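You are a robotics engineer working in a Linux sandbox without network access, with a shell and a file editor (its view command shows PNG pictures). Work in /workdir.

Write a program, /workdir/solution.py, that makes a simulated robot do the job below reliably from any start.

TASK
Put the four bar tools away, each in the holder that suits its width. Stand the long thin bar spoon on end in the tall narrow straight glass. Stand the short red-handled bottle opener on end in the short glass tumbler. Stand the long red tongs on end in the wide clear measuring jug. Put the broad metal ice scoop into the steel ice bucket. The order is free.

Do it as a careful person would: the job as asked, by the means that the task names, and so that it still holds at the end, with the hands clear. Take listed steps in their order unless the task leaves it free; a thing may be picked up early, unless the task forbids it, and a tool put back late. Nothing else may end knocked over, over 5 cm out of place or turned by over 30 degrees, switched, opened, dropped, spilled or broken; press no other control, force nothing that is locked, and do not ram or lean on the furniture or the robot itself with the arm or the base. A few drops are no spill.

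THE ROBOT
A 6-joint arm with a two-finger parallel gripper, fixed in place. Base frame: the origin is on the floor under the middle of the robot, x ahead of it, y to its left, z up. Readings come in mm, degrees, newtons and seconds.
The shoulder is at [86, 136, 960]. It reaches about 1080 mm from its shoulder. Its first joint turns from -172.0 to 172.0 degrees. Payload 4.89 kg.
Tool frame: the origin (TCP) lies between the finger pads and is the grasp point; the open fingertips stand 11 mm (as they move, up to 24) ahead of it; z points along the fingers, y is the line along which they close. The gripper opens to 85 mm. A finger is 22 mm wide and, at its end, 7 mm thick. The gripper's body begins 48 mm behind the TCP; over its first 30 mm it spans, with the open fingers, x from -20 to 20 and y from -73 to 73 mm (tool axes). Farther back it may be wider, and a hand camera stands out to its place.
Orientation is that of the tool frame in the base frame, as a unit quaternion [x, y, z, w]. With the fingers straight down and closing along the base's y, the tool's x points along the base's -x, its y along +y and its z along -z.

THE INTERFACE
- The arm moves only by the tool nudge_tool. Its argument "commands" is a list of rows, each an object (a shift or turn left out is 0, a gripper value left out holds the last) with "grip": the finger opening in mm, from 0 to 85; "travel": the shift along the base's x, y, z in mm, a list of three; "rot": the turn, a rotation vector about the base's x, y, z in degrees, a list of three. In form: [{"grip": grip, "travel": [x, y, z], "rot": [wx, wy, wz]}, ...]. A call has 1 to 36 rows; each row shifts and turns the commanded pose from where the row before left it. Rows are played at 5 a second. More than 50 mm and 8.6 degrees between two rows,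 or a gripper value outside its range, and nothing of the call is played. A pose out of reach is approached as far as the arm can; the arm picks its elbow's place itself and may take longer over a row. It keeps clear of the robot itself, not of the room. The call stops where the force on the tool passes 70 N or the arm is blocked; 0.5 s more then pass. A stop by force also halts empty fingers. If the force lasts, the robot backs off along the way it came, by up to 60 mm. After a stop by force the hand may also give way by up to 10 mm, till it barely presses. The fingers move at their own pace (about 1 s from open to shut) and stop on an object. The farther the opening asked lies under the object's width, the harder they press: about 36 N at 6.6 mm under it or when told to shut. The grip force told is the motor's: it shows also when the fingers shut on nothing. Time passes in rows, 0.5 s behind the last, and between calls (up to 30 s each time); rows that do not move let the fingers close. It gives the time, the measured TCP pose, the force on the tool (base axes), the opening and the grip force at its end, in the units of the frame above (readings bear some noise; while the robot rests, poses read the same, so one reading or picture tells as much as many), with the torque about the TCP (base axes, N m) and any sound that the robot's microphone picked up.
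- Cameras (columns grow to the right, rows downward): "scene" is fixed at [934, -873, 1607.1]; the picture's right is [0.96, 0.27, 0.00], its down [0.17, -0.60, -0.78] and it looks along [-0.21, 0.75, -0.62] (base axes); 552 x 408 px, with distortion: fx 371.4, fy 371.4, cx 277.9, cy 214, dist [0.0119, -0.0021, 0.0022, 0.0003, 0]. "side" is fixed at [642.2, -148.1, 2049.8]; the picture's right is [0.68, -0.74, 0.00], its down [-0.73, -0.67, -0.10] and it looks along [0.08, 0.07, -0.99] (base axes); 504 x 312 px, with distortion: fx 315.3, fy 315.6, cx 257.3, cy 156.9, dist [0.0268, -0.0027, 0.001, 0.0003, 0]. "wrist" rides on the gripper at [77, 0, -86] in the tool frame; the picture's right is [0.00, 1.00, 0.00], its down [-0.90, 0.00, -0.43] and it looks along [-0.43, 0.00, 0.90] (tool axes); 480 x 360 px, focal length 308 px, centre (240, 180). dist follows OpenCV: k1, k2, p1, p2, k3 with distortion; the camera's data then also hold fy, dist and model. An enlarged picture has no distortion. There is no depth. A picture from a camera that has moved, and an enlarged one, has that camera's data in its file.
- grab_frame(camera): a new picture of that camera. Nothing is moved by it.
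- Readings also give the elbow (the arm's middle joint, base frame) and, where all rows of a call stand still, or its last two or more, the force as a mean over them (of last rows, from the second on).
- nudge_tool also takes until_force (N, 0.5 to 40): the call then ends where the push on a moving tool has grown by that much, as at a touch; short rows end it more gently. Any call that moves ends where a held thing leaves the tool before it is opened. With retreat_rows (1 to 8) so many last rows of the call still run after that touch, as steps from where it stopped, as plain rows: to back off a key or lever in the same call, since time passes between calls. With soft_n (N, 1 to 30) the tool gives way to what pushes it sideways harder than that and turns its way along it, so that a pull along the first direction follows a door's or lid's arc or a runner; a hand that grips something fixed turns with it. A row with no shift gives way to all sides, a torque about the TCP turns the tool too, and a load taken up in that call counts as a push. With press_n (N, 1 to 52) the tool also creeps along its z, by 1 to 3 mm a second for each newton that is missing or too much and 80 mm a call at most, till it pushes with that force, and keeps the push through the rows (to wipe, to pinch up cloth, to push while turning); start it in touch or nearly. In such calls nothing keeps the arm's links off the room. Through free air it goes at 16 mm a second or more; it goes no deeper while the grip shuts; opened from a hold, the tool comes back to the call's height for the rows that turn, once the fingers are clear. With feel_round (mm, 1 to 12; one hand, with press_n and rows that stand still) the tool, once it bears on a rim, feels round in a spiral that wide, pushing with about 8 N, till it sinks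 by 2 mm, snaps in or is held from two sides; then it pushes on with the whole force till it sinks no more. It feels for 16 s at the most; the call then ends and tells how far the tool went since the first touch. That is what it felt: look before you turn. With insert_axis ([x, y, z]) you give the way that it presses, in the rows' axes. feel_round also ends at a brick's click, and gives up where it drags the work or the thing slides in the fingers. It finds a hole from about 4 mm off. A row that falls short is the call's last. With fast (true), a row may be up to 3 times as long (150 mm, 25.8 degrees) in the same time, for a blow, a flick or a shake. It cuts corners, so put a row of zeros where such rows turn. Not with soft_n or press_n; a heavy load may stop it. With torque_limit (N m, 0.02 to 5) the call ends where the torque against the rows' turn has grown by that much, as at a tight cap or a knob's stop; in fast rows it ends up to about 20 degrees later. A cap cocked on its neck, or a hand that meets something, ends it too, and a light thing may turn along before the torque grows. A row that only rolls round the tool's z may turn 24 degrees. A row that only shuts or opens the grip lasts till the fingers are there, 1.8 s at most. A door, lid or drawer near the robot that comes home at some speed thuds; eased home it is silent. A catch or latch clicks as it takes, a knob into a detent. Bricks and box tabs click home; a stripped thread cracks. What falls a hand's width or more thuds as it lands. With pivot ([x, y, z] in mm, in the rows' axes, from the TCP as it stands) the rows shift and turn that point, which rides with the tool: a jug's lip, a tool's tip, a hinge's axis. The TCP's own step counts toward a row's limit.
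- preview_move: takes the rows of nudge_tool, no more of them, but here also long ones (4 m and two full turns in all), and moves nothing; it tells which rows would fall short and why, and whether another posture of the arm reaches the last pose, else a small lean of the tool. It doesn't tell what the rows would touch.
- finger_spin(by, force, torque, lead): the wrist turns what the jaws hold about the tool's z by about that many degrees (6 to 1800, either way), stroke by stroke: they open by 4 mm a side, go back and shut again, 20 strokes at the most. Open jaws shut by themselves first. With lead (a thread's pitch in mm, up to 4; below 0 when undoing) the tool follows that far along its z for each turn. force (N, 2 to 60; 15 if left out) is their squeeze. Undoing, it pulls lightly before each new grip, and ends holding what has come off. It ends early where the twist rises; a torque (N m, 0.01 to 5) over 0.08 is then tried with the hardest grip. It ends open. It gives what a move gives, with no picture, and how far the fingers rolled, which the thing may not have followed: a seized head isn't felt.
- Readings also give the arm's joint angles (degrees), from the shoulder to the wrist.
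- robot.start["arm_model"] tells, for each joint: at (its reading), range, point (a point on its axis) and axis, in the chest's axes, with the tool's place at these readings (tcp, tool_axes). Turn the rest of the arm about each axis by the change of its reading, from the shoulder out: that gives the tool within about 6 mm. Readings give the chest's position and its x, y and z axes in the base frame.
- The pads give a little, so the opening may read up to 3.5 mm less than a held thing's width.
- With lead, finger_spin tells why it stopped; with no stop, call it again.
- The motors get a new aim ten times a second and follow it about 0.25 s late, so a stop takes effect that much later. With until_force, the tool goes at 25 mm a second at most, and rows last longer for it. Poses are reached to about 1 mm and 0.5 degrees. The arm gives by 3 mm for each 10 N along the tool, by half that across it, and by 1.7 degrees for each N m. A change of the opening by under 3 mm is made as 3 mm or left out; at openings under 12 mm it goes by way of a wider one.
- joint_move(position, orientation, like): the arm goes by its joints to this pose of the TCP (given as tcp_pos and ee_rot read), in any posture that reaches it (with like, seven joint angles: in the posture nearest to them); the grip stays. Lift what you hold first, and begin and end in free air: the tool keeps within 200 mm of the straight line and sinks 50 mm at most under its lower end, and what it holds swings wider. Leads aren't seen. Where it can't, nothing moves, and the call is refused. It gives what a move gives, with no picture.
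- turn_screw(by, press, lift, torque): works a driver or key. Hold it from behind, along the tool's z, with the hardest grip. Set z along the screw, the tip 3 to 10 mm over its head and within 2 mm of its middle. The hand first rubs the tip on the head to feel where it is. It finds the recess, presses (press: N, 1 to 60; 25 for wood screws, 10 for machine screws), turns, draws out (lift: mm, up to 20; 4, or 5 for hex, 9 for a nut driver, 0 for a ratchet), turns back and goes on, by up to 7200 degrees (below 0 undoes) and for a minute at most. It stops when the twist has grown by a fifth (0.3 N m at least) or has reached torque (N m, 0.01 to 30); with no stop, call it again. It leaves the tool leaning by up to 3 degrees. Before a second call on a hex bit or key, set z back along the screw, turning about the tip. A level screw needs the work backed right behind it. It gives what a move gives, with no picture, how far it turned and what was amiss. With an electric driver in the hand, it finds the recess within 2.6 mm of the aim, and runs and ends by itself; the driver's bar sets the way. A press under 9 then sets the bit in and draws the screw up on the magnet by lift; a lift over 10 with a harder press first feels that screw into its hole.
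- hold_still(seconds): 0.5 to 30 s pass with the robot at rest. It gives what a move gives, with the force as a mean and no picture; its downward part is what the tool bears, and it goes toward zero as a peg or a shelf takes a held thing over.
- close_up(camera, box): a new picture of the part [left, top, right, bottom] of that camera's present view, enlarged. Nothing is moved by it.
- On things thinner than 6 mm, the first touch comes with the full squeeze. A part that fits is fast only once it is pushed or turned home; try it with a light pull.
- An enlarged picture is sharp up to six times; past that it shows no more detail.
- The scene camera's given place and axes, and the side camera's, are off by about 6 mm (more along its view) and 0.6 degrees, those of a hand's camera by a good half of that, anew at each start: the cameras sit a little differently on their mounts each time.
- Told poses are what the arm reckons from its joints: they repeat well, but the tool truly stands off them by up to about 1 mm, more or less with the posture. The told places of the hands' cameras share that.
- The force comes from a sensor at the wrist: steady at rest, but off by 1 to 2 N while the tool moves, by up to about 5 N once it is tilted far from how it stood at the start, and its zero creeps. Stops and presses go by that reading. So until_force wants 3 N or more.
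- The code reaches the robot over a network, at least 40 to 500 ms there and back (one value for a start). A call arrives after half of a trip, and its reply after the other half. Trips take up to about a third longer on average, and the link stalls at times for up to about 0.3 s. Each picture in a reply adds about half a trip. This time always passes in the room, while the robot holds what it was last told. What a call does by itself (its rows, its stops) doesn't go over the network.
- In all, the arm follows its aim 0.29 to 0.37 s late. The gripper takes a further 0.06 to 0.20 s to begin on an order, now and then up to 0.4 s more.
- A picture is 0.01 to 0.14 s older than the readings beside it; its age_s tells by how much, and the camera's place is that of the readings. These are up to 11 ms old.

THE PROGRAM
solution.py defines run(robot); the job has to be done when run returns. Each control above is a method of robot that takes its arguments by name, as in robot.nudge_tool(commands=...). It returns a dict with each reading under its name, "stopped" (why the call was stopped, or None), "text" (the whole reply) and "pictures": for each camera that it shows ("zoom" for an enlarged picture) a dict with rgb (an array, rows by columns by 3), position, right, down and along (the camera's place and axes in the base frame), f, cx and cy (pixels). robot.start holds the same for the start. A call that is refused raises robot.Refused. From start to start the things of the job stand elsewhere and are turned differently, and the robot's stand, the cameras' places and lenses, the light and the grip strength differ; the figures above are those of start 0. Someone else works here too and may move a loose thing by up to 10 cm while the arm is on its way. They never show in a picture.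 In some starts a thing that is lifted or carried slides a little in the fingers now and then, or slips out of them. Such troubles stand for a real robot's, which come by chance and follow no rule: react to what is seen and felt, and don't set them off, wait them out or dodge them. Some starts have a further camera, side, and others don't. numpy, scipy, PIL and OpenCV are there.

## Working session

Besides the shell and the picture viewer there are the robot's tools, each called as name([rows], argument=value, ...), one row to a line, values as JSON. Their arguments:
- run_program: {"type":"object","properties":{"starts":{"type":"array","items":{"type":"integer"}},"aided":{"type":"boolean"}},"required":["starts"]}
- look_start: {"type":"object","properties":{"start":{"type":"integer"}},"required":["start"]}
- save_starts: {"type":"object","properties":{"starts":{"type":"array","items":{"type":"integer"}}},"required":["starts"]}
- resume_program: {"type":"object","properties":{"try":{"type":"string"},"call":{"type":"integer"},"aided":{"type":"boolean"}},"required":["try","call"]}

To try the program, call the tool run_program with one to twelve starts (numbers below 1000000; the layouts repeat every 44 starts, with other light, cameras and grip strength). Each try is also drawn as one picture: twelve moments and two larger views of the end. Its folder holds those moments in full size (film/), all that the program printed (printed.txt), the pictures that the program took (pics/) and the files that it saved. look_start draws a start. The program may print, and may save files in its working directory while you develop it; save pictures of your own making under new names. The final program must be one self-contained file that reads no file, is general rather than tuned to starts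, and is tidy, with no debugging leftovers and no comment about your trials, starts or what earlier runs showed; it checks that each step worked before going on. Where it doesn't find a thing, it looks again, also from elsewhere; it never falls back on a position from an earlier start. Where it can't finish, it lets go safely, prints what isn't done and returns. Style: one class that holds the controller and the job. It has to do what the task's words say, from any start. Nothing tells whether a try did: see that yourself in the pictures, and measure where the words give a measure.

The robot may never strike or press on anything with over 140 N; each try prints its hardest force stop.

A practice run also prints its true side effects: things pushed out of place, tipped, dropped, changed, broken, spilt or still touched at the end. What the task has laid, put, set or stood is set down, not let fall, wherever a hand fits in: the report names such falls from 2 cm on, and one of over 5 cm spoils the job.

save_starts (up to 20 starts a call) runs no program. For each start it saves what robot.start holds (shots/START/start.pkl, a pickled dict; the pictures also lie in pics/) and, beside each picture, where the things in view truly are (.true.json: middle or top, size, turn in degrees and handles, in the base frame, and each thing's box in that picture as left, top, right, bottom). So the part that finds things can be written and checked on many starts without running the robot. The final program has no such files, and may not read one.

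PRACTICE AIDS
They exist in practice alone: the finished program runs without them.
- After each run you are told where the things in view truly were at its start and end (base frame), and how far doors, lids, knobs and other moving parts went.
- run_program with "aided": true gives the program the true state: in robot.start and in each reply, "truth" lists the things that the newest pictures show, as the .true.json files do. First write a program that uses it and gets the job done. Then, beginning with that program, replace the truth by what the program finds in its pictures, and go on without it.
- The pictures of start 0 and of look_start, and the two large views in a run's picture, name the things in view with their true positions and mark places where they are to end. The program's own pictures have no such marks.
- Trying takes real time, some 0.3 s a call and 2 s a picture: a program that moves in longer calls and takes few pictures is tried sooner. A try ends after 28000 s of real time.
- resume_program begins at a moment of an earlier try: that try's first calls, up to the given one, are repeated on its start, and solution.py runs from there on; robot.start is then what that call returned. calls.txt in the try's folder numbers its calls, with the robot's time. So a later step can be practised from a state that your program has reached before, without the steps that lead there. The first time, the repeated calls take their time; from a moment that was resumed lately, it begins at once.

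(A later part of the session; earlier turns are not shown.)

View /workdir/view/a.png

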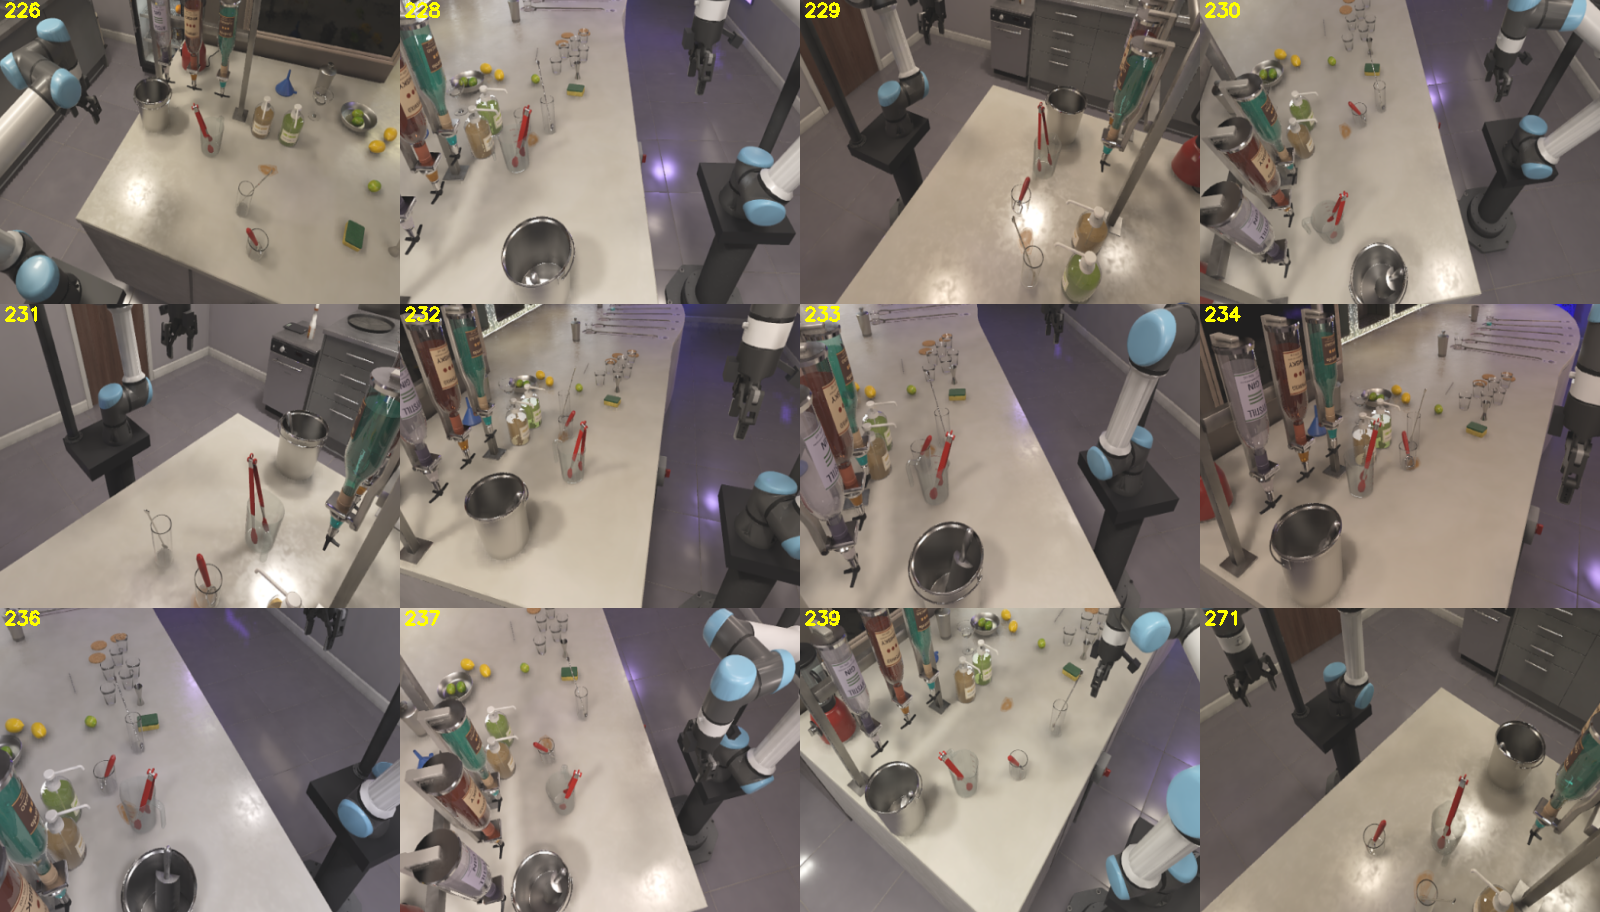

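run_program(starts=[241,242,243,244,246,247,248,249,250,251,266,296])

```text
start 241: the program ran to its end; ended at 562 s after 293 calls; force stops 0; side effects: none; picture: runs/040_start241/film.png
truly, at the start (base frame, mm): bar spoon middle [539.0, -358.0, 854.0], turned 31.0 degrees; tall glass middle [1022.0, -401.0, 925.0], turned 100.0 degrees; bottle opener middle [685.0, -110.0, 862.0], turned 132.0 degrees; tumbler middle [866.0, -449.0, 896.0], turned 62.0 degrees; tongs middle [635.0, 139.0, 865.0], turned -131.0 degrees; measuring jug middle [937.0, 21.0, 922.0], turned 160.0 degrees; ice scoop middle [534.0, 349.0, 871.0], turned 26.0 degrees; ice bucket middle [844.0, 419.0, 945.0], turned 99.0 degrees
truly, at the end (base frame, mm): bar spoon middle [998.0, -389.0, 999.0], turned -27.0 degrees; tall glass middle [1022.0, -401.0, 925.0], turned 100.0 degrees; bottle opener middle [873.0, -454.0, 923.0], turned 126.0 degrees; tumbler middle [866.0, -449.0, 896.0], turned 62.0 degrees; tongs middle [910.0, 21.0, 986.0], turned -28.0 degrees; measuring jug middle [937.0, 21.0, 922.0], turned 160.0 degrees; ice scoop middle [808.0, 421.0, 952.0], turned 176.0 degrees; ice bucket middle [844.0, 419.0, 945.0], turned 99.0 degrees
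truly, parts that move: ice bucket handle turns from 93 (shut) to -93 (open) degrees: 93 at the start, 93 to 93 on the way, 93 at the end; sugar syrup pump slides from 0 (shut) to 18 (open) mm: -0 at the start, -0 to -0 on the way, -0 at the end; gantry curacao push bar slides from 0 (shut) to 12 (open) mm: -0 at the start, -0 to -0 on the way, -0 at the end; lime cordial pump slides from 0 (shut) to 18 (open) mm: -0 at the start, -0 to -0 on the way, -0 at the end; gantry gin push bar slides from 0 (shut) to 12 (open) mm: -0 at the start, -0 to -0 on the way, -0 at the end; gantry whisky push bar slides from 0 (shut) to 12 (open) mm: -0 at the start, -0 to -0 on the way, -0 at the end; bar power switch turns from 0 (shut) to 90 (open) degrees: 90 at the start, 90 to 90 on the way, 90 at the end
Setback: the ice scoop is not where it was seen.
Setback: the bar spoon slipped out of the fingers.

start 242: the program ran to its end; ended at 395 s after 195 calls; force stops 0; side effects: none; picture: runs/040_start242/film.png
truly, at the start (base frame, mm): bar spoon middle [506.0, -402.0, 853.0], turned -147.0 degrees; tall glass middle [897.0, -399.0, 925.0], turned -12.0 degrees; bottle opener middle [509.0, -191.0, 862.0], turned -174.0 degrees; tumbler middle [710.0, -136.0, 896.0], turned 60.0 degrees; tongs middle [618.0, 69.0, 865.0], turned 42.0 degrees; measuring jug middle [902.0, -102.0, 922.0], turned -100.0 degrees; ice scoop middle [469.0, 401.0, 871.0], turned 65.0 degrees; ice bucket middle [709.0, 312.0, 945.0], turned -12.0 degrees
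truly, at the end (base frame, mm): bar spoon middle [875.0, -384.0, 1000.0], turned -29.0 degrees; tall glass middle [897.0, -399.0, 925.0], turned -12.0 degrees; bottle opener middle [718.0, -138.0, 923.0], turned 166.0 degrees; tumbler middle [710.0, -136.0, 896.0], turned 60.0 degrees; tongs middle [868.0, -108.0, 987.0], turned 1.0 degrees; measuring jug middle [902.0, -103.0, 922.0], turned -100.0 degrees; ice scoop middle [705.0, 360.0, 962.0], turned 102.0 degrees; ice bucket middle [709.0, 312.0, 945.0], turned -12.0 degrees
truly, parts that move: ice bucket handle turns from 93 (shut) to -93 (open) degrees: 93 at the start, 93 to 93 on the way, 93 at the end; gantry gin push bar slides from 0 (shut) to 12 (open) mm: -0 at the start, -0 to -0 on the way, -0 at the end; gantry whisky push bar slides from 0 (shut) to 12 (open) mm: -0 at the start, -0 to -0 on the way, -0 at the end; sugar syrup pump slides from 0 (shut) to 18 (open) mm: -0 at the start, -0 to -0 on the way, -0 at the end; gantry curacao push bar slides from 0 (shut) to 12 (open) mm: -0 at the start, -0 to -0 on the way, -0 at the end; lime cordial pump slides from 0 (shut) to 18 (open) mm: -0 at the start, -0 to -0 on the way, -0 at the end

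start 243: the program ran to its end; ended at 875 s after 415 calls; force stops 0; side effects: none; picture: runs/040_start243/film.png
truly, at the start (base frame, mm): bar spoon middle [755.0, -185.0, 854.0], turned 90.0 degrees; tall glass middle [914.0, -368.0, 925.0], turned 15.0 degrees; bottle opener middle [614.0, -140.0, 862.0], turned -22.0 degrees; tumbler middle [665.0, -252.0, 896.0], turned 19.0 degrees; tongs middle [507.0, 64.0, 865.0], turned -140.0 degrees; measuring jug middle [934.0, 127.0, 922.0], turned 36.0 degrees; ice scoop middle [497.0, 311.0, 871.0], turned 120.0 degrees; ice bucket middle [811.0, 404.0, 945.0], turned 83.0 degrees
truly, at the end (base frame, mm): bar spoon middle [888.0, -368.0, 1000.0], turned 0.0 degrees; tall glass middle [914.0, -368.0, 925.0], turned 15.0 degrees; bottle opener middle [667.0, -244.0, 923.0], turned -109.0 degrees; tumbler middle [665.0, -252.0, 896.0], turned 19.0 degrees; tongs middle [824.0, 112.0, 990.0], turned 170.0 degrees; measuring jug middle [941.0, 128.0, 922.0], turned 35.0 degrees; ice scoop middle [796.0, 369.0, 952.0], turned -120.0 degrees; ice bucket middle [811.0, 404.0, 945.0], turned 83.0 degrees
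truly, parts that move: ice bucket handle turns from 93 (shut) to -93 (open) degrees: 93 at the start, 93 to 93 on the way, 93 at the end; gantry gin push bar slides from 0 (shut) to 12 (open) mm: -0 at the start, -0 to -0 on the way, -0 at the end; gantry whisky push bar slides from 0 (shut) to 12 (open) mm: -0 at the start, -0 to -0 on the way, -0 at the end; gantry curacao push bar slides from 0 (shut) to 12 (open) mm: -0 at the start, -0 to -0 on the way, -0 at the end; sugar syrup pump slides from 0 (shut) to 18 (open) mm: -0 at the start, -0 to -0 on the way, -0 at the end; lime cordial pump slides from 0 (shut) to 18 (open) mm: -0 at the start, -0 to -0 on the way, -0 at the end
Setback: the tongs slipped out of the fingers.
Setback: the tongs slipped out of the fingers.
Setback: the tongs slipped out of the fingers.
Setback: the tongs slipped out of the fingers.
Setback: the bar spoon slipped out of the fingers.

start 244: the program ran to its end; ended at 434 s after 234 calls; force stops 0; side effects: none; picture: runs/040_start244/film.png
truly, at the start (base frame, mm): bar spoon middle [636.0, -414.0, 854.0], turned 57.0 degrees; tall glass middle [909.0, -347.0, 925.0], turned 171.0 degrees; bottle opener middle [598.0, -167.0, 862.0], turned 121.0 degrees; tumbler middle [812.0, -187.0, 896.0], turned -161.0 degrees; tongs middle [615.0, 78.0, 865.0], turned 76.0 degrees; measuring jug middle [1047.0, 32.0, 922.0], turned -177.0 degrees; ice scoop middle [629.0, 446.0, 871.0], turned -90.0 degrees; ice bucket middle [817.0, 272.0, 945.0], turned 77.0 degrees
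truly, at the end (base frame, mm): bar spoon middle [935.0, -351.0, 999.0], turned 176.0 degrees; tall glass middle [909.0, -347.0, 925.0], turned 171.0 degrees; bottle opener middle [817.0, -193.0, 923.0], turned 127.0 degrees; tumbler middle [812.0, -187.0, 896.0], turned -161.0 degrees; tongs middle [1025.0, 25.0, 987.0], turned -1.0 degrees; measuring jug middle [1048.0, 32.0, 922.0], turned -177.0 degrees; ice scoop middle [860.0, 245.0, 963.0], turned -27.0 degrees; ice bucket middle [817.0, 272.0, 945.0], turned 77.0 degrees
truly, parts that move: ice bucket handle turns from 93 (shut) to -93 (open) degrees: 93 at the start, 93 to 93 on the way, 93 at the end; gantry whisky push bar slides from 0 (shut) to 12 (open) mm: -0 at the start, -0 to -0 on the way, -0 at the end; gantry gin push bar slides from 0 (shut) to 12 (open) mm: -0 at the start, -0 to -0 on the way, -0 at the end; gantry curacao push bar slides from 0 (shut) to 12 (open) mm: -0 at the start, -0 to -0 on the way, -0 at the end; sugar syrup pump slides from 0 (shut) to 18 (open) mm: -0 at the start, -0 to -0 on the way, -0 at the end; lime cordial pump slides from 0 (shut) to 18 (open) mm: -0 at the start, -0 to -0 on the way, -0 at the end; bar power switch turns from 0 (shut) to 90 (open) degrees: 90 at the start, 90 to 90 on the way, 90 at the end

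start 246: the program ran to its end; ended at 492 s after 240 calls; force stops 0; side effects: none; picture: runs/040_start246/film.png
truly, at the start (base frame, mm): bar spoon middle [517.0, -91.0, 854.0], turned 148.0 degrees; tall glass middle [681.0, -345.0, 925.0], turned -62.0 degrees; bottle opener middle [767.0, 7.0, 862.0], turned 112.0 degrees; tumbler middle [897.0, -32.0, 896.0], turned -64.0 degrees; tongs middle [627.0, 205.0, 865.0], turned -138.0 degrees; measuring jug middle [969.0, 228.0, 922.0], turned -135.0 degrees; ice scoop middle [522.0, 440.0, 871.0], turned -110.0 degrees; ice bucket middle [889.0, 469.0, 945.0], turned 82.0 degrees
truly, at the end (base frame, mm): bar spoon middle [693.0, -368.0, 999.0], turned 119.0 degrees; tall glass middle [681.0, -345.0, 925.0], turned -62.0 degrees; bottle opener middle [903.0, -26.0, 923.0], turned -143.0 degrees; tumbler middle [897.0, -32.0, 896.0], turned -64.0 degrees; tongs middle [941.0, 219.0, 987.0], turned 0.0 degrees; measuring jug middle [969.0, 228.0, 922.0], turned -135.0 degrees; ice scoop middle [858.0, 465.0, 949.0], turned -175.0 degrees; ice bucket middle [889.0, 469.0, 945.0], turned 82.0 degrees
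truly, parts that move: sugar syrup pump slides from 0 (shut) to 18 (open) mm: -0 at the start, -0 to -0 on the way, -0 at the end; gantry curacao push bar slides from 0 (shut) to 12 (open) mm: -0 at the start, -0 to -0 on the way, -0 at the end; lime cordial pump slides from 0 (shut) to 18 (open) mm: -0 at the start, -0 to -0 on the way, -0 at the end; gantry whisky push bar slides from 0 (shut) to 12 (open) mm: -0 at the start, -0 to -0 on the way, -0 at the end; ice bucket handle turns from 93 (shut) to -93 (open) degrees: 93 at the start, 93 to 93 on the way, 93 at the end; gantry gin push bar slides from 0 (shut) to 12 (open) mm: -0 at the start, -0 to -0 on the way, -0 at the end; bar power switch turns from 0 (shut) to 90 (open) degrees: 90 at the start, 90 to 90 on the way, 90 at the end
Setback: the tongs is not where it was seen.

start 247: the program ran to its end; ended at 687 s after 330 calls; force stops 0; side effects: none; picture: runs/040_start247/film.png
truly, at the start (base frame, mm): bar spoon middle [576.0, -421.0, 854.0], turned 133.0 degrees; tall glass middle [788.0, -397.0, 925.0], turned -104.0 degrees; bottle opener middle [656.0, -78.0, 862.0], turned 120.0 degrees; tumbler middle [1013.0, -168.0, 896.0], turned -109.0 degrees; tongs middle [637.0, -222.0, 865.0], turned 179.0 degrees; measuring jug middle [900.0, 154.0, 922.0], turned 70.0 degrees; ice scoop middle [571.0, 250.0, 871.0], turned -103.0 degrees; ice bucket middle [770.0, 385.0, 945.0], turned 177.0 degrees
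truly, at the end (base frame, mm): bar spoon middle [814.0, -397.0, 999.0], turned -177.0 degrees; tall glass middle [788.0, -397.0, 925.0], turned -104.0 degrees; bottle opener middle [1001.0, -170.0, 920.0], turned 13.0 degrees; tumbler middle [1013.0, -168.0, 896.0], turned -109.0 degrees; tongs middle [913.0, 179.0, 986.0], turned -127.0 degrees; measuring jug middle [901.0, 154.0, 922.0], turned 70.0 degrees; ice scoop middle [758.0, 350.0, 952.0], turned -118.0 degrees; ice bucket middle [770.0, 384.0, 945.0], turned 177.0 degrees
truly, parts that move: ice bucket handle turns from 93 (shut) to -93 (open) degrees: 93 at the start, 93 to 93 on the way, 93 at the end; sugar syrup pump slides from 0 (shut) to 18 (open) mm: -0 at the start, -0 to -0 on the way, -0 at the end; lime cordial pump slides from 0 (shut) to 18 (open) mm: -0 at the start, -0 to -0 on the way, -0 at the end; gantry curacao push bar slides from 0 (shut) to 12 (open) mm: -0 at the start, -0 to -0 on the way, -0 at the end; gantry whisky push bar slides from 0 (shut) to 12 (open) mm: -0 at the start, -0 to -0 on the way, -0 at the end; gantry gin push bar slides from 0 (shut) to 12 (open) mm: -0 at the start, -0 to -0 on the way, -0 at the end
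Setback: the tongs is not where it was seen.
Setback: the tongs slipped out of the fingers.
Setback: the tongs slipped out of the fingers.

start 248: the program ran to its end; ended at 481 s after 239 calls; force stops 0; side effects: none; picture: runs/040_start248/film.png
truly, at the start (base frame, mm): bar spoon middle [650.0, -543.0, 854.0], turned 0.0 degrees; tall glass middle [973.0, -492.0, 925.0], turned -107.0 degrees; bottle opener middle [550.0, -466.0, 862.0], turned 168.0 degrees; tumbler middle [768.0, -380.0, 896.0], turned 123.0 degrees; tongs middle [602.0, -233.0, 865.0], turned 17.0 degrees; measuring jug middle [928.0, -247.0, 922.0], turned -89.0 degrees; ice scoop middle [573.0, 58.0, 871.0], turned -14.0 degrees; ice bucket middle [1014.0, -5.0, 945.0], turned 26.0 degrees
truly, at the end (base frame, mm): bar spoon middle [949.0, -480.0, 1000.0], turned -30.0 degrees; tall glass middle [973.0, -492.0, 925.0], turned -107.0 degrees; bottle opener middle [776.0, -384.0, 923.0], turned 147.0 degrees; tumbler middle [768.0, -380.0, 896.0], turned 123.0 degrees; tongs middle [885.0, -232.0, 987.0], turned -29.0 degrees; measuring jug middle [928.0, -247.0, 922.0], turned -89.0 degrees; ice scoop middle [978.0, 0.0, 951.0], turned 169.0 degrees; ice bucket middle [1013.0, -5.0, 945.0], turned 26.0 degrees
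truly, parts that move: ice bucket handle turns from 93 (shut) to -93 (open) degrees: 93 at the start, 93 to 93 on the way, 93 at the end; gantry curacao push bar slides from 0 (shut) to 12 (open) mm: -0 at the start, -0 to -0 on the way, -0 at the end; gantry whisky push bar slides from 0 (shut) to 12 (open) mm: -0 at the start, -0 to -0 on the way, -0 at the end; sugar syrup pump slides from 0 (shut) to 18 (open) mm: -0 at the start, -0 to -0 on the way, -0 at the end; gantry gin push bar slides from 0 (shut) to 12 (open) mm: -0 at the start, -0 to -0 on the way, -0 at the end; lime cordial pump slides from 0 (shut) to 18 (open) mm: -0 at the start, -0 to -0 on the way, -0 at the end; bar power switch turns from 0 (shut) to 90 (open) degrees: 90 at the start, 90 to 90 on the way, 90 at the end
Setback: the ice scoop is not where it was seen.

start 249: the program ran to its end; ended at 443 s after 238 calls; force stops 0; side effects: none; picture: runs/040_start249/film.png
truly, at the start (base frame, mm): bar spoon middle [711.0, -145.0, 854.0], turned -178.0 degrees; tall glass middle [994.0, -473.0, 925.0], turned -126.0 degrees; bottle opener middle [541.0, -280.0, 862.0], turned -52.0 degrees; tumbler middle [940.0, -279.0, 896.0], turned -141.0 degrees; tongs middle [733.0, -5.0, 865.0], turned 19.0 degrees; measuring jug middle [1027.0, 79.0, 922.0], turned -55.0 degrees; ice scoop middle [585.0, 220.0, 871.0], turned -132.0 degrees; ice bucket middle [825.0, 335.0, 945.0], turned -72.0 degrees
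truly, at the end (base frame, mm): bar spoon middle [970.0, -459.0, 1008.0], turned -29.0 degrees; tall glass middle [994.0, -473.0, 925.0], turned -126.0 degrees; bottle opener middle [947.0, -284.0, 923.0], turned 142.0 degrees; tumbler middle [940.0, -279.0, 896.0], turned -141.0 degrees; tongs middle [977.0, 85.0, 986.0], turned -7.0 degrees; measuring jug middle [1027.0, 79.0, 922.0], turned -55.0 degrees; ice scoop middle [830.0, 300.0, 951.0], turned -88.0 degrees; ice bucket middle [825.0, 334.0, 945.0], turned -72.0 degrees
truly, parts that move: ice bucket handle turns from 93 (shut) to -93 (open) degrees: 93 at the start, 93 to 93 on the way, 93 at the end; bar power switch turns from 0 (shut) to 90 (open) degrees: 90 at the start, 90 to 90 on the way, 90 at the end; sugar syrup pump slides from 0 (shut) to 18 (open) mm: -0 at the start, -0 to -0 on the way, -0 at the end; lime cordial pump slides from 0 (shut) to 18 (open) mm: -0 at the start, -0 to -0 on the way, -0 at the end; gantry curacao push bar slides from 0 (shut) to 12 (open) mm: -0 at the start, -0 to -0 on the way, -0 at the end; gantry whisky push bar slides from 0 (shut) to 12 (open) mm: -0 at the start, -0 to -0 on the way, -0 at the end; gantry gin push bar slides from 0 (shut) to 12 (open) mm: -0 at the start, -0 to -0 on the way, -0 at the end
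Setback: the bar spoon is not where it was seen.

start 250: the program ran to its end; ended at 417 s after 192 calls; force stops 0; side effects: none; picture: runs/040_start250/film.png
truly, at the start (base frame, mm): bar spoon middle [371.0, -592.0, 854.0], turned -59.0 degrees; tall glass middle [542.0, -648.0, 925.0], turned -142.0 degrees; bottle opener middle [448.0, -257.0, 862.0], turned 34.0 degrees; tumbler middle [588.0, -240.0, 896.0], turned 29.0 degrees; tongs middle [421.0, -79.0, 865.0], turned -149.0 degrees; measuring jug middle [802.0, -283.0, 922.0], turned 11.0 degrees; ice scoop middle [380.0, 141.0, 871.0], turned -76.0 degrees; ice bucket middle [909.0, 147.0, 945.0], turned 16.0 degrees
truly, at the end (base frame, mm): bar spoon middle [542.0, -674.0, 999.0], turned 91.0 degrees; tall glass middle [542.0, -648.0, 925.0], turned -142.0 degrees; bottle opener middle [581.0, -244.0, 923.0], turned 38.0 degrees; tumbler middle [588.0, -240.0, 896.0], turned 29.0 degrees; tongs middle [828.0, -274.0, 987.0], turned -148.0 degrees; measuring jug middle [802.0, -283.0, 922.0], turned 11.0 degrees; ice scoop middle [875.0, 140.0, 951.0], turned -172.0 degrees; ice bucket middle [908.0, 147.0, 945.0], turned 16.0 degrees
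truly, parts that move: ice bucket handle turns from 93 (shut) to -93 (open) degrees: 93 at the start, 93 to 93 on the way, 93 at the end; gantry gin push bar slides from 0 (shut) to 12 (open) mm: -0 at the start, -0 to -0 on the way, -0 at the end; gantry whisky push bar slides from 0 (shut) to 12 (open) mm: -0 at the start, -0 to -0 on the way, -0 at the end; gantry curacao push bar slides from 0 (shut) to 12 (open) mm: -0 at the start, -0 to -0 on the way, -0 at the end; sugar syrup pump slides from 0 (shut) to 18 (open) mm: -0 at the start, -0 to -0 on the way, -0 at the end; lime cordial pump slides from 0 (shut) to 18 (open) mm: -0 at the start, -0 to -0 on the way, -0 at the end; bar power switch turns from 0 (shut) to 90 (open) degrees: 90 at the start, 90 to 90 on the way, 90 at the end

start 251: the program ran to its end; ended at 427 s after 191 calls; force stops 0; side effects: none; picture: runs/040_start251/film.png
truly, at the start (base frame, mm): bar spoon middle [427.0, -320.0, 854.0], turned 139.0 degrees; tall glass middle [908.0, -330.0, 925.0], turned -33.0 degrees; bottle opener middle [408.0, -83.0, 862.0], turned -10.0 degrees; tumbler middle [734.0, -241.0, 896.0], turned -14.0 degrees; tongs middle [581.0, -29.0, 865.0], turned -82.0 degrees; measuring jug middle [786.0, 14.0, 922.0], turned 28.0 degrees; ice scoop middle [536.0, 357.0, 871.0], turned -103.0 degrees; ice bucket middle [897.0, 333.0, 945.0], turned -25.0 degrees
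truly, at the end (base frame, mm): bar spoon middle [881.0, -329.0, 1000.0], turned 0.0 degrees; tall glass middle [908.0, -330.0, 925.0], turned -33.0 degrees; bottle opener middle [743.0, -241.0, 923.0], turned 157.0 degrees; tumbler middle [734.0, -241.0, 896.0], turned -14.0 degrees; tongs middle [729.0, 8.0, 987.0], turned -30.0 degrees; measuring jug middle [786.0, 14.0, 922.0], turned 28.0 degrees; ice scoop middle [863.0, 326.0, 951.0], turned -172.0 degrees; ice bucket middle [896.0, 333.0, 945.0], turned -24.0 degrees
truly, parts that move: ice bucket handle turns from 93 (shut) to -93 (open) degrees: 93 at the start, 93 to 93 on the way, 93 at the end; gantry curacao push bar slides from 0 (shut) to 12 (open) mm: -0 at the start, -0 to -0 on the way, -0 at the end; sugar syrup pump slides from 0 (shut) to 18 (open) mm: -0 at the start, -0 to -0 on the way, -0 at the end; lime cordial pump slides from 0 (shut) to 18 (open) mm: -0 at the start, -0 to -0 on the way, -0 at the end; bar power switch turns from 0 (shut) to 90 (open) degrees: 90 at the start, 90 to 90 on the way, 90 at the end; gantry whisky push bar slides from 0 (shut) to 12 (open) mm: -0 at the start, -0 to -0 on the way, -0 at the end; gantry gin push bar slides from 0 (shut) to 12 (open) mm: -0 at the start, -0 to -0 on the way, -0 at the end

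start 266: the program ran to its end; ended at 548 s after 281 calls; force stops 0; side effects: none; picture: runs/040_start266/film.png
truly, at the start (base frame, mm): bar spoon middle [574.0, -350.0, 854.0], turned -144.0 degrees; tall glass middle [823.0, -313.0, 925.0], turned 90.0 degrees; bottle opener middle [551.0, -35.0, 862.0], turned -35.0 degrees; tumbler middle [922.0, -319.0, 896.0], turned -177.0 degrees; tongs middle [429.0, 265.0, 865.0], turned -60.0 degrees; measuring jug middle [807.0, -50.0, 922.0], turned 138.0 degrees; ice scoop middle [602.0, 324.0, 871.0], turned -85.0 degrees; ice bucket middle [783.0, 393.0, 945.0], turned -1.0 degrees
truly, at the end (base frame, mm): bar spoon middle [835.0, -336.0, 1000.0], turned 122.0 degrees; tall glass middle [823.0, -313.0, 925.0], turned 90.0 degrees; bottle opener middle [929.0, -323.0, 923.0], turned 169.0 degrees; tumbler middle [922.0, -319.0, 896.0], turned -177.0 degrees; tongs middle [775.0, -60.0, 987.0], turned -26.0 degrees; measuring jug middle [807.0, -51.0, 922.0], turned 138.0 degrees; ice scoop middle [750.0, 390.0, 950.0], turned 177.0 degrees; ice bucket middle [782.0, 393.0, 945.0], turned -1.0 degrees
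truly, parts that move: ice bucket handle turns from 93 (shut) to -93 (open) degrees: 93 at the start, 93 to 93 on the way, 93 at the end; lime cordial pump slides from 0 (shut) to 18 (open) mm: -0 at the start, -0 to -0 on the way, -0 at the end; sugar syrup pump slides from 0 (shut) to 18 (open) mm: -0 at the start, -0 to -0 on the way, -0 at the end; gantry curacao push bar slides from 0 (shut) to 12 (open) mm: -0 at the start, -0 to -0 on the way, -0 at the end; gantry gin push bar slides from 0 (shut) to 12 (open) mm: -0 at the start, -0 to -0 on the way, -0 at the end; gantry whisky push bar slides from 0 (shut) to 12 (open) mm: -0 at the start, -0 to -0 on the way, -0 at the end
Setback: the ice scoop is not where it was seen.
Setback: the ice scoop is not where it was seen.

start 296: the program ran to its end; ended at 521 s after 256 calls; force stops 0; side effects: none; picture: runs/040_start296/film.png
truly, at the start (base frame, mm): bar spoon middle [583.0, -436.0, 854.0], turned -1.0 degrees; tall glass middle [912.0, -404.0, 925.0], turned -154.0 degrees; bottle opener middle [692.0, -224.0, 862.0], turned -147.0 degrees; tumbler middle [1020.0, -388.0, 896.0], turned 167.0 degrees; tongs middle [636.0, -66.0, 865.0], turned 6.0 degrees; measuring jug middle [886.0, -207.0, 922.0], turned 111.0 degrees; ice scoop middle [682.0, 223.0, 871.0], turned -3.0 degrees; ice bucket middle [983.0, 329.0, 945.0], turned 145.0 degrees
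truly, at the end (base frame, mm): bar spoon middle [938.0, -404.0, 999.0], turned -179.0 degrees; tall glass middle [912.0, -404.0, 925.0], turned -154.0 degrees; bottle opener middle [1028.0, -385.0, 923.0], turned -174.0 degrees; tumbler middle [1020.0, -388.0, 896.0], turned 167.0 degrees; tongs middle [934.0, -221.0, 987.0], turned -155.0 degrees; measuring jug middle [886.0, -207.0, 922.0], turned 111.0 degrees; ice scoop middle [949.0, 325.0, 951.0], turned -178.0 degrees; ice bucket middle [983.0, 329.0, 945.0], turned 145.0 degrees
truly, parts that move: sugar syrup pump slides from 0 (shut) to 18 (open) mm: -0 at the start, -0 to -0 on the way, -0 at the end; lime cordial pump slides from 0 (shut) to 18 (open) mm: -0 at the start, -0 to -0 on the way, -0 at the end; gantry curacao push bar slides from 0 (shut) to 12 (open) mm: -0 at the start, -0 to -0 on the way, -0 at the end; ice bucket handle turns from 93 (shut) to -93 (open) degrees: 93 at the start, 93 to 93 on the way, 93 at the end; gantry gin push bar slides from 0 (shut) to 12 (open) mm: -0 at the start, -0 to -0 on the way, -0 at the end; gantry whisky push bar slides from 0 (shut) to 12 (open) mm: -0 at the start, -0 to -0 on the way, -0 at the end
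Setback: the ice scoop slipped out of the fingers.
```

```bash
cd /workdir; ls runs/040_start243 runs/040_start243/film runs/040_start243/pics | head -120; cat runs/040_start243/printed.txt
```

```text
runs/040_start243:
calls.txt
film
film.png
pics
printed.txt
solution.py

runs/040_start243/film:
00_0s.png
01_23s.png
02_83s.png
03_110s.png
04_143s.png
05_183s.png
06_264s.png
07_339s.png
08_431s.png
09_537s.png
10_755s.png
11_875s.png

runs/040_start243/pics:
000_scene.json
000_scene.png
000_side.json
000_side.png
000_wrist.json
000_wrist.png
003_wrist.json
003_wrist.png
005_zoom.json
005_zoom.png
006_zoom.json
006_zoom.png
008_wrist.json
008_wrist.png
011_wrist.json
011_wrist.png
013_wrist.json
013_wrist.png
016_wrist.json
016_wrist.png
018_wrist.json
018_wrist.png
021_wrist.json
021_wrist.png
023_wrist.json
023_wrist.png
026_wrist.json
026_wrist.png
028_wrist.json
028_wrist.png
031_wrist.json
031_wrist.png
033_wrist.json
033_wrist.png
036_wrist.json
036_wrist.png
038_wrist.json
038_wrist.png
041_wrist.json
041_wrist.png
045_wrist.json
045_wrist.png
047_zoom.json
047_zoom.png
052_wrist.json
052_wrist.png
053_zoom.json
053_zoom.png
059_zoom.json
059_zoom.png
060_zoom.json
060_zoom.png
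061_wrist.json
061_wrist.png
063_zoom.json
063_zoom.png
064_zoom.json
064_zoom.png
065_wrist.json
065_wrist.png
071_zoom.json
071_zoom.png
072_zoom.json
072_zoom.png
073_wrist.json
073_wrist.png
077_wrist.json
077_wrist.png
078_zoom.json
078_zoom.png
082_wrist.json
082_wrist.png
083_zoom.json
083_zoom.png
088_wrist.json
088_wrist.png
089_zoom.json
089_zoom.png
094_zoom.json
094_zoom.png
095_zoom.json
095_zoom.png
096_wrist.json
096_wrist.png
099_zoom.json
099_zoom.png
100_zoom.json
100_zoom.png
101_wrist.json
101_wrist.png
110_wrist.json
110_wrist.png
111_zoom.json
111_zoom.png
113_wrist.json
113_wrist.png
117_wrist.json
Setback: the tongs slipped out of the fingers.
Setback: the tongs slipped out of the fingers.
Setback: the tongs slipped out of the fingers.
Setback: the tongs slipped out of the fingers.
Setback: the bar spoon slipped out of the fingers.
```

View /workdir/runs/040_start243/film.png

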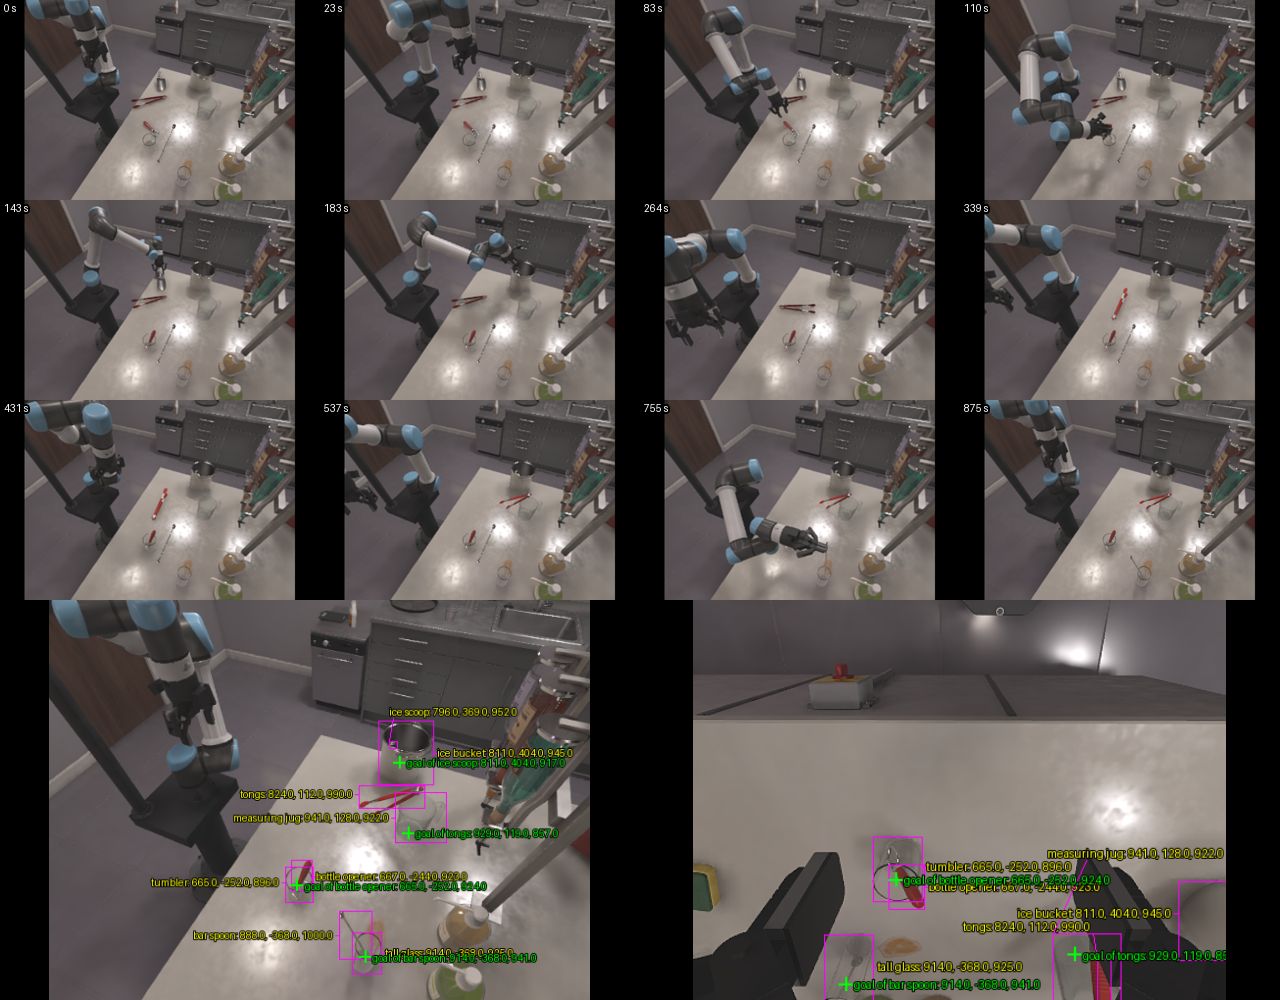

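```bash
cd /workdir; cat runs/040_start243/calls.txt | awk 'NR>0' | cut -c1-110 | sed -n 150,330p; ls runs/040_start243/pics | grep png | tr '\n' ' '
```

```text
150 318.1 s nudge_tool
151 320.7 s nudge_tool
152 325.9 s nudge_tool
153 326.1 s grab_frame
154 326.5 s close_up
155 326.8 s close_up
156 329.9 s nudge_tool
157 330.1 s grab_frame
158 333.1 s nudge_tool
159 333.3 s grab_frame
160 336.2 s nudge_tool
161 336.4 s grab_frame
162 338.7 s nudge_tool
163 338.9 s grab_frame
164 341.6 s nudge_tool
165 341.9 s grab_frame
166 344.6 s nudge_tool
167 344.9 s grab_frame
168 347.6 s nudge_tool
169 347.8 s grab_frame
170 350.5 s nudge_tool
171 350.7 s grab_frame
172 353.3 s nudge_tool
173 353.5 s grab_frame
174 356.2 s nudge_tool
175 356.4 s grab_frame
176 359.2 s nudge_tool
177 359.4 s grab_frame
178 362.1 s nudge_tool
179 362.4 s grab_frame
180 365.1 s nudge_tool
181 365.4 s grab_frame
182 368.0 s nudge_tool
183 368.2 s grab_frame
184 384.9 s nudge_tool
185 385.1 s grab_frame
186 394.1 s nudge_tool
187 398.1 s nudge_tool
188 398.4 s grab_frame
189 398.7 s close_up
190 404.4 s nudge_tool
191 408.0 s nudge_tool
192 409.0 s nudge_tool
193 409.2 s grab_frame
194 409.6 s close_up
195 412.8 s nudge_tool
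196 414.5 s nudge_tool
197 415.9 s nudge_tool
198 418.6 s nudge_tool
199 423.6 s nudge_tool
200 423.8 s grab_frame
201 424.2 s close_up
202 424.5 s close_up
203 427.4 s nudge_tool
204 427.7 s grab_frame
205 430.6 s nudge_tool
206 430.8 s grab_frame
207 433.8 s nudge_tool
208 434.0 s grab_frame
209 436.1 s nudge_tool
210 436.3 s grab_frame
211 439.1 s nudge_tool
212 439.4 s grab_frame
213 442.1 s nudge_tool
214 442.3 s grab_frame
215 445.0 s nudge_tool
216 445.2 s grab_frame
217 448.0 s nudge_tool
218 448.2 s grab_frame
219 450.7 s nudge_tool
220 451.0 s grab_frame
221 453.7 s nudge_tool
222 453.9 s grab_frame
223 456.6 s nudge_tool
224 457.0 s grab_frame
225 459.7 s nudge_tool
226 459.9 s grab_frame
227 462.6 s nudge_tool
228 462.9 s grab_frame
229 465.5 s nudge_tool
230 465.7 s grab_frame
231 482.8 s nudge_tool
232 483.0 s grab_frame
233 491.3 s nudge_tool
234 495.4 s nudge_tool
235 495.6 s grab_frame
236 495.9 s close_up
237 501.5 s nudge_tool
238 504.9 s nudge_tool
239 505.9 s nudge_tool
240 506.2 s grab_frame
241 506.5 s close_up
242 510.0 s nudge_tool
243 511.8 s nudge_tool
244 517.3 s nudge_tool
245 519.9 s nudge_tool
246 524.1 s nudge_tool
247 524.3 s grab_frame
248 524.6 s close_up
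249 525.0 s close_up
250 527.9 s nudge_tool
251 528.1 s grab_frame
252 531.2 s nudge_tool
253 531.4 s grab_frame
254 534.4 s nudge_tool
255 534.6 s grab_frame
256 536.8 s nudge_tool
257 537.0 s grab_frame
258 539.8 s nudge_tool
259 540.0 s grab_frame
260 542.7 s nudge_tool
261 542.9 s grab_frame
262 545.6 s nudge_tool
263 545.9 s grab_frame
264 548.6 s nudge_tool
265 548.8 s grab_frame
266 551.4 s nudge_tool
267 551.6 s grab_frame
268 554.4 s nudge_tool
269 554.8 s grab_frame
270 557.5 s nudge_tool
271 557.7 s grab_frame
272 560.4 s nudge_tool
273 560.6 s grab_frame
274 563.4 s nudge_tool
275 563.6 s grab_frame
276 566.0 s nudge_tool
277 566.3 s grab_frame
278 583.8 s nudge_tool
279 584.0 s grab_frame
280 589.7 s nudge_tool
281 597.9 s nudge_tool
282 598.1 s grab_frame
283 598.4 s close_up
284 604.0 s nudge_tool
285 607.1 s nudge_tool
286 607.3 s grab_frame
287 607.6 s close_up
288 610.9 s nudge_tool
289 612.7 s nudge_tool
290 617.5 s nudge_tool
291 623.1 s nudge_tool
292 624.2 s nudge_tool
293 626.2 s nudge_tool
294 629.3 s nudge_tool
295 631.1 s nudge_tool
296 633.0 s nudge_tool
297 633.3 s grab_frame
298 633.6 s close_up
299 639.1 s nudge_tool
300 642.5 s nudge_tool
301 642.7 s grab_frame
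302 643.0 s close_up
303 646.2 s nudge_tool
304 648.0 s nudge_tool
305 649.6 s nudge_tool
306 652.3 s nudge_tool
307 657.1 s nudge_tool
308 657.3 s grab_frame
309 657.6 s close_up
310 658.0 s close_up
311 660.9 s nudge_tool
312 661.1 s grab_frame
313 664.0 s nudge_tool
314 664.2 s grab_frame
315 667.1 s nudge_tool
316 667.3 s grab_frame
317 669.4 s nudge_tool
318 669.7 s grab_frame
319 672.5 s nudge_tool
320 672.7 s grab_frame
321 675.4 s nudge_tool
322 675.6 s grab_frame
323 678.4 s nudge_tool
324 678.6 s grab_frame
325 681.3 s nudge_tool
326 681.5 s grab_frame
327 684.1 s nudge_tool
328 684.4 s grab_frame
329 687.0 s nudge_tool
330 687.3 s grab_frame
000_scene.png 000_side.png 000_wrist.png 003_wrist.png 005_zoom.png 006_zoom.png 008_wrist.png 011_wrist.png 013_wrist.png 016_wrist.png 018_wrist.png 021_wrist.png 023_wrist.png 026_wrist.png 028_wrist.png 031_wrist.png 033_wrist.png 036_wrist.png 038_wrist.png 041_wrist.png 045_wrist.png 047_zoom.png 052_wrist.png 053_zoom.png 059_zoom.png 060_zoom.png 061_wrist.png 063_zoom.png 064_zoom.png 065_wrist.png 071_zoom.png 072_zoom.png 073_wrist.png 077_wrist.png 078_zoom.png 082_wrist.png 083_zoom.png 088_wrist.png 089_zoom.png 094_zoom.png 095_zoom.png 096_wrist.png 099_zoom.png 100_zoom.png 101_wrist.png 110_wrist.png 111_zoom.png 113_wrist.png 117_wrist.png 118_zoom.png 123_wrist.png 124_zoom.png 131_wrist.png 132_zoom.png 133_zoom.png 135_wrist.png 137_wrist.png 140_wrist.png 142_wrist.png 144_wrist.png 146_wrist.png 148_wrist.png 151_wrist.png 153_wrist.png 155_wrist.png 157_wrist.png 159_wrist.png 162_wrist.png 164_wrist.png 167_wrist.png 170_wrist.png 171_zoom.png 176_wrist.png 177_zoom.png 184_wrist.png 185_zoom.png 186_zoom.png 188_wrist.png 190_wrist.png 192_wrist.png 195_wrist.png 197_wrist.png 199_wrist.png 201_wrist.png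 203_wrist.png 205_wrist.png 207_wrist.png 210_wrist.png 212_wrist.png 214_wrist.png 216_wrist.png 219_wrist.png 222_wrist.png 223_zoom.png 228_wrist.png 229_zoom.png 235_wrist.png 236_zoom.png 237_zoom.png 239_wrist.png 242_wrist.png 244_wrist.png 246_wrist.png 248_wrist.png 250_wrist.png 252_wrist.png 254_wrist.png 256_wrist.png 259_wrist.png 261_wrist.png 263_wrist.png 265_wrist.png 267_wrist.png 270_wrist.png 273_wrist.png 274_zoom.png 278_wrist.png 279_zoom.png 286_wrist.png 287_zoom.png 288_zoom.png 290_wrist.png 292_wrist.png 294_wrist.png 296_wrist.png 299_wrist.png 301_wrist.png 303_wrist.png 305_wrist.png 307_wrist.png 309_wrist.png 311_wrist.png 313_wrist.png 315_wrist.png 318_wrist.png 320_wrist.png 324_wrist.png 325_zoom.png 328_wrist.png 329_zoom.png 340_wrist.png 341_zoom.png 344_wrist.png 345_zoom.png 351_wrist.png 352_zoom.png 353_zoom.png 355_wrist.png 357_wrist.png 360_wrist.png 362_wrist.png 364_wrist.png 366_wrist.png 368_wrist.png 370_wrist.png 372_wrist.png 374_wrist.png 376_wrist.png 378_wrist.png 380_wrist.png 382_wrist.png 385_wrist.png 388_wrist.png 389_zoom.png 392_wrist.png 393_zoom.png 397_zoom.png 398_zoom.png 400_zoom.png 401_zoom.png 406_zoom.png 407_zoom.png 410_wrist.png 411_zoom.png 414_wrist.png 416_wrist.png 418_wrist.png 422_wrist.png 423_zoom.png 424_zoom.png 426_wrist.png 428_wrist.png 430_wrist.png 432_wrist.png 434_wrist.png 436_wrist.png 438_wrist.png 440_wrist.png 442_wrist.png 444_wrist.png 446_wrist.png 448_wrist.png 450_wrist.png 452_wrist.png 455_wrist.png 458_wrist.png 460_wrist.png 462_wrist.png 
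```

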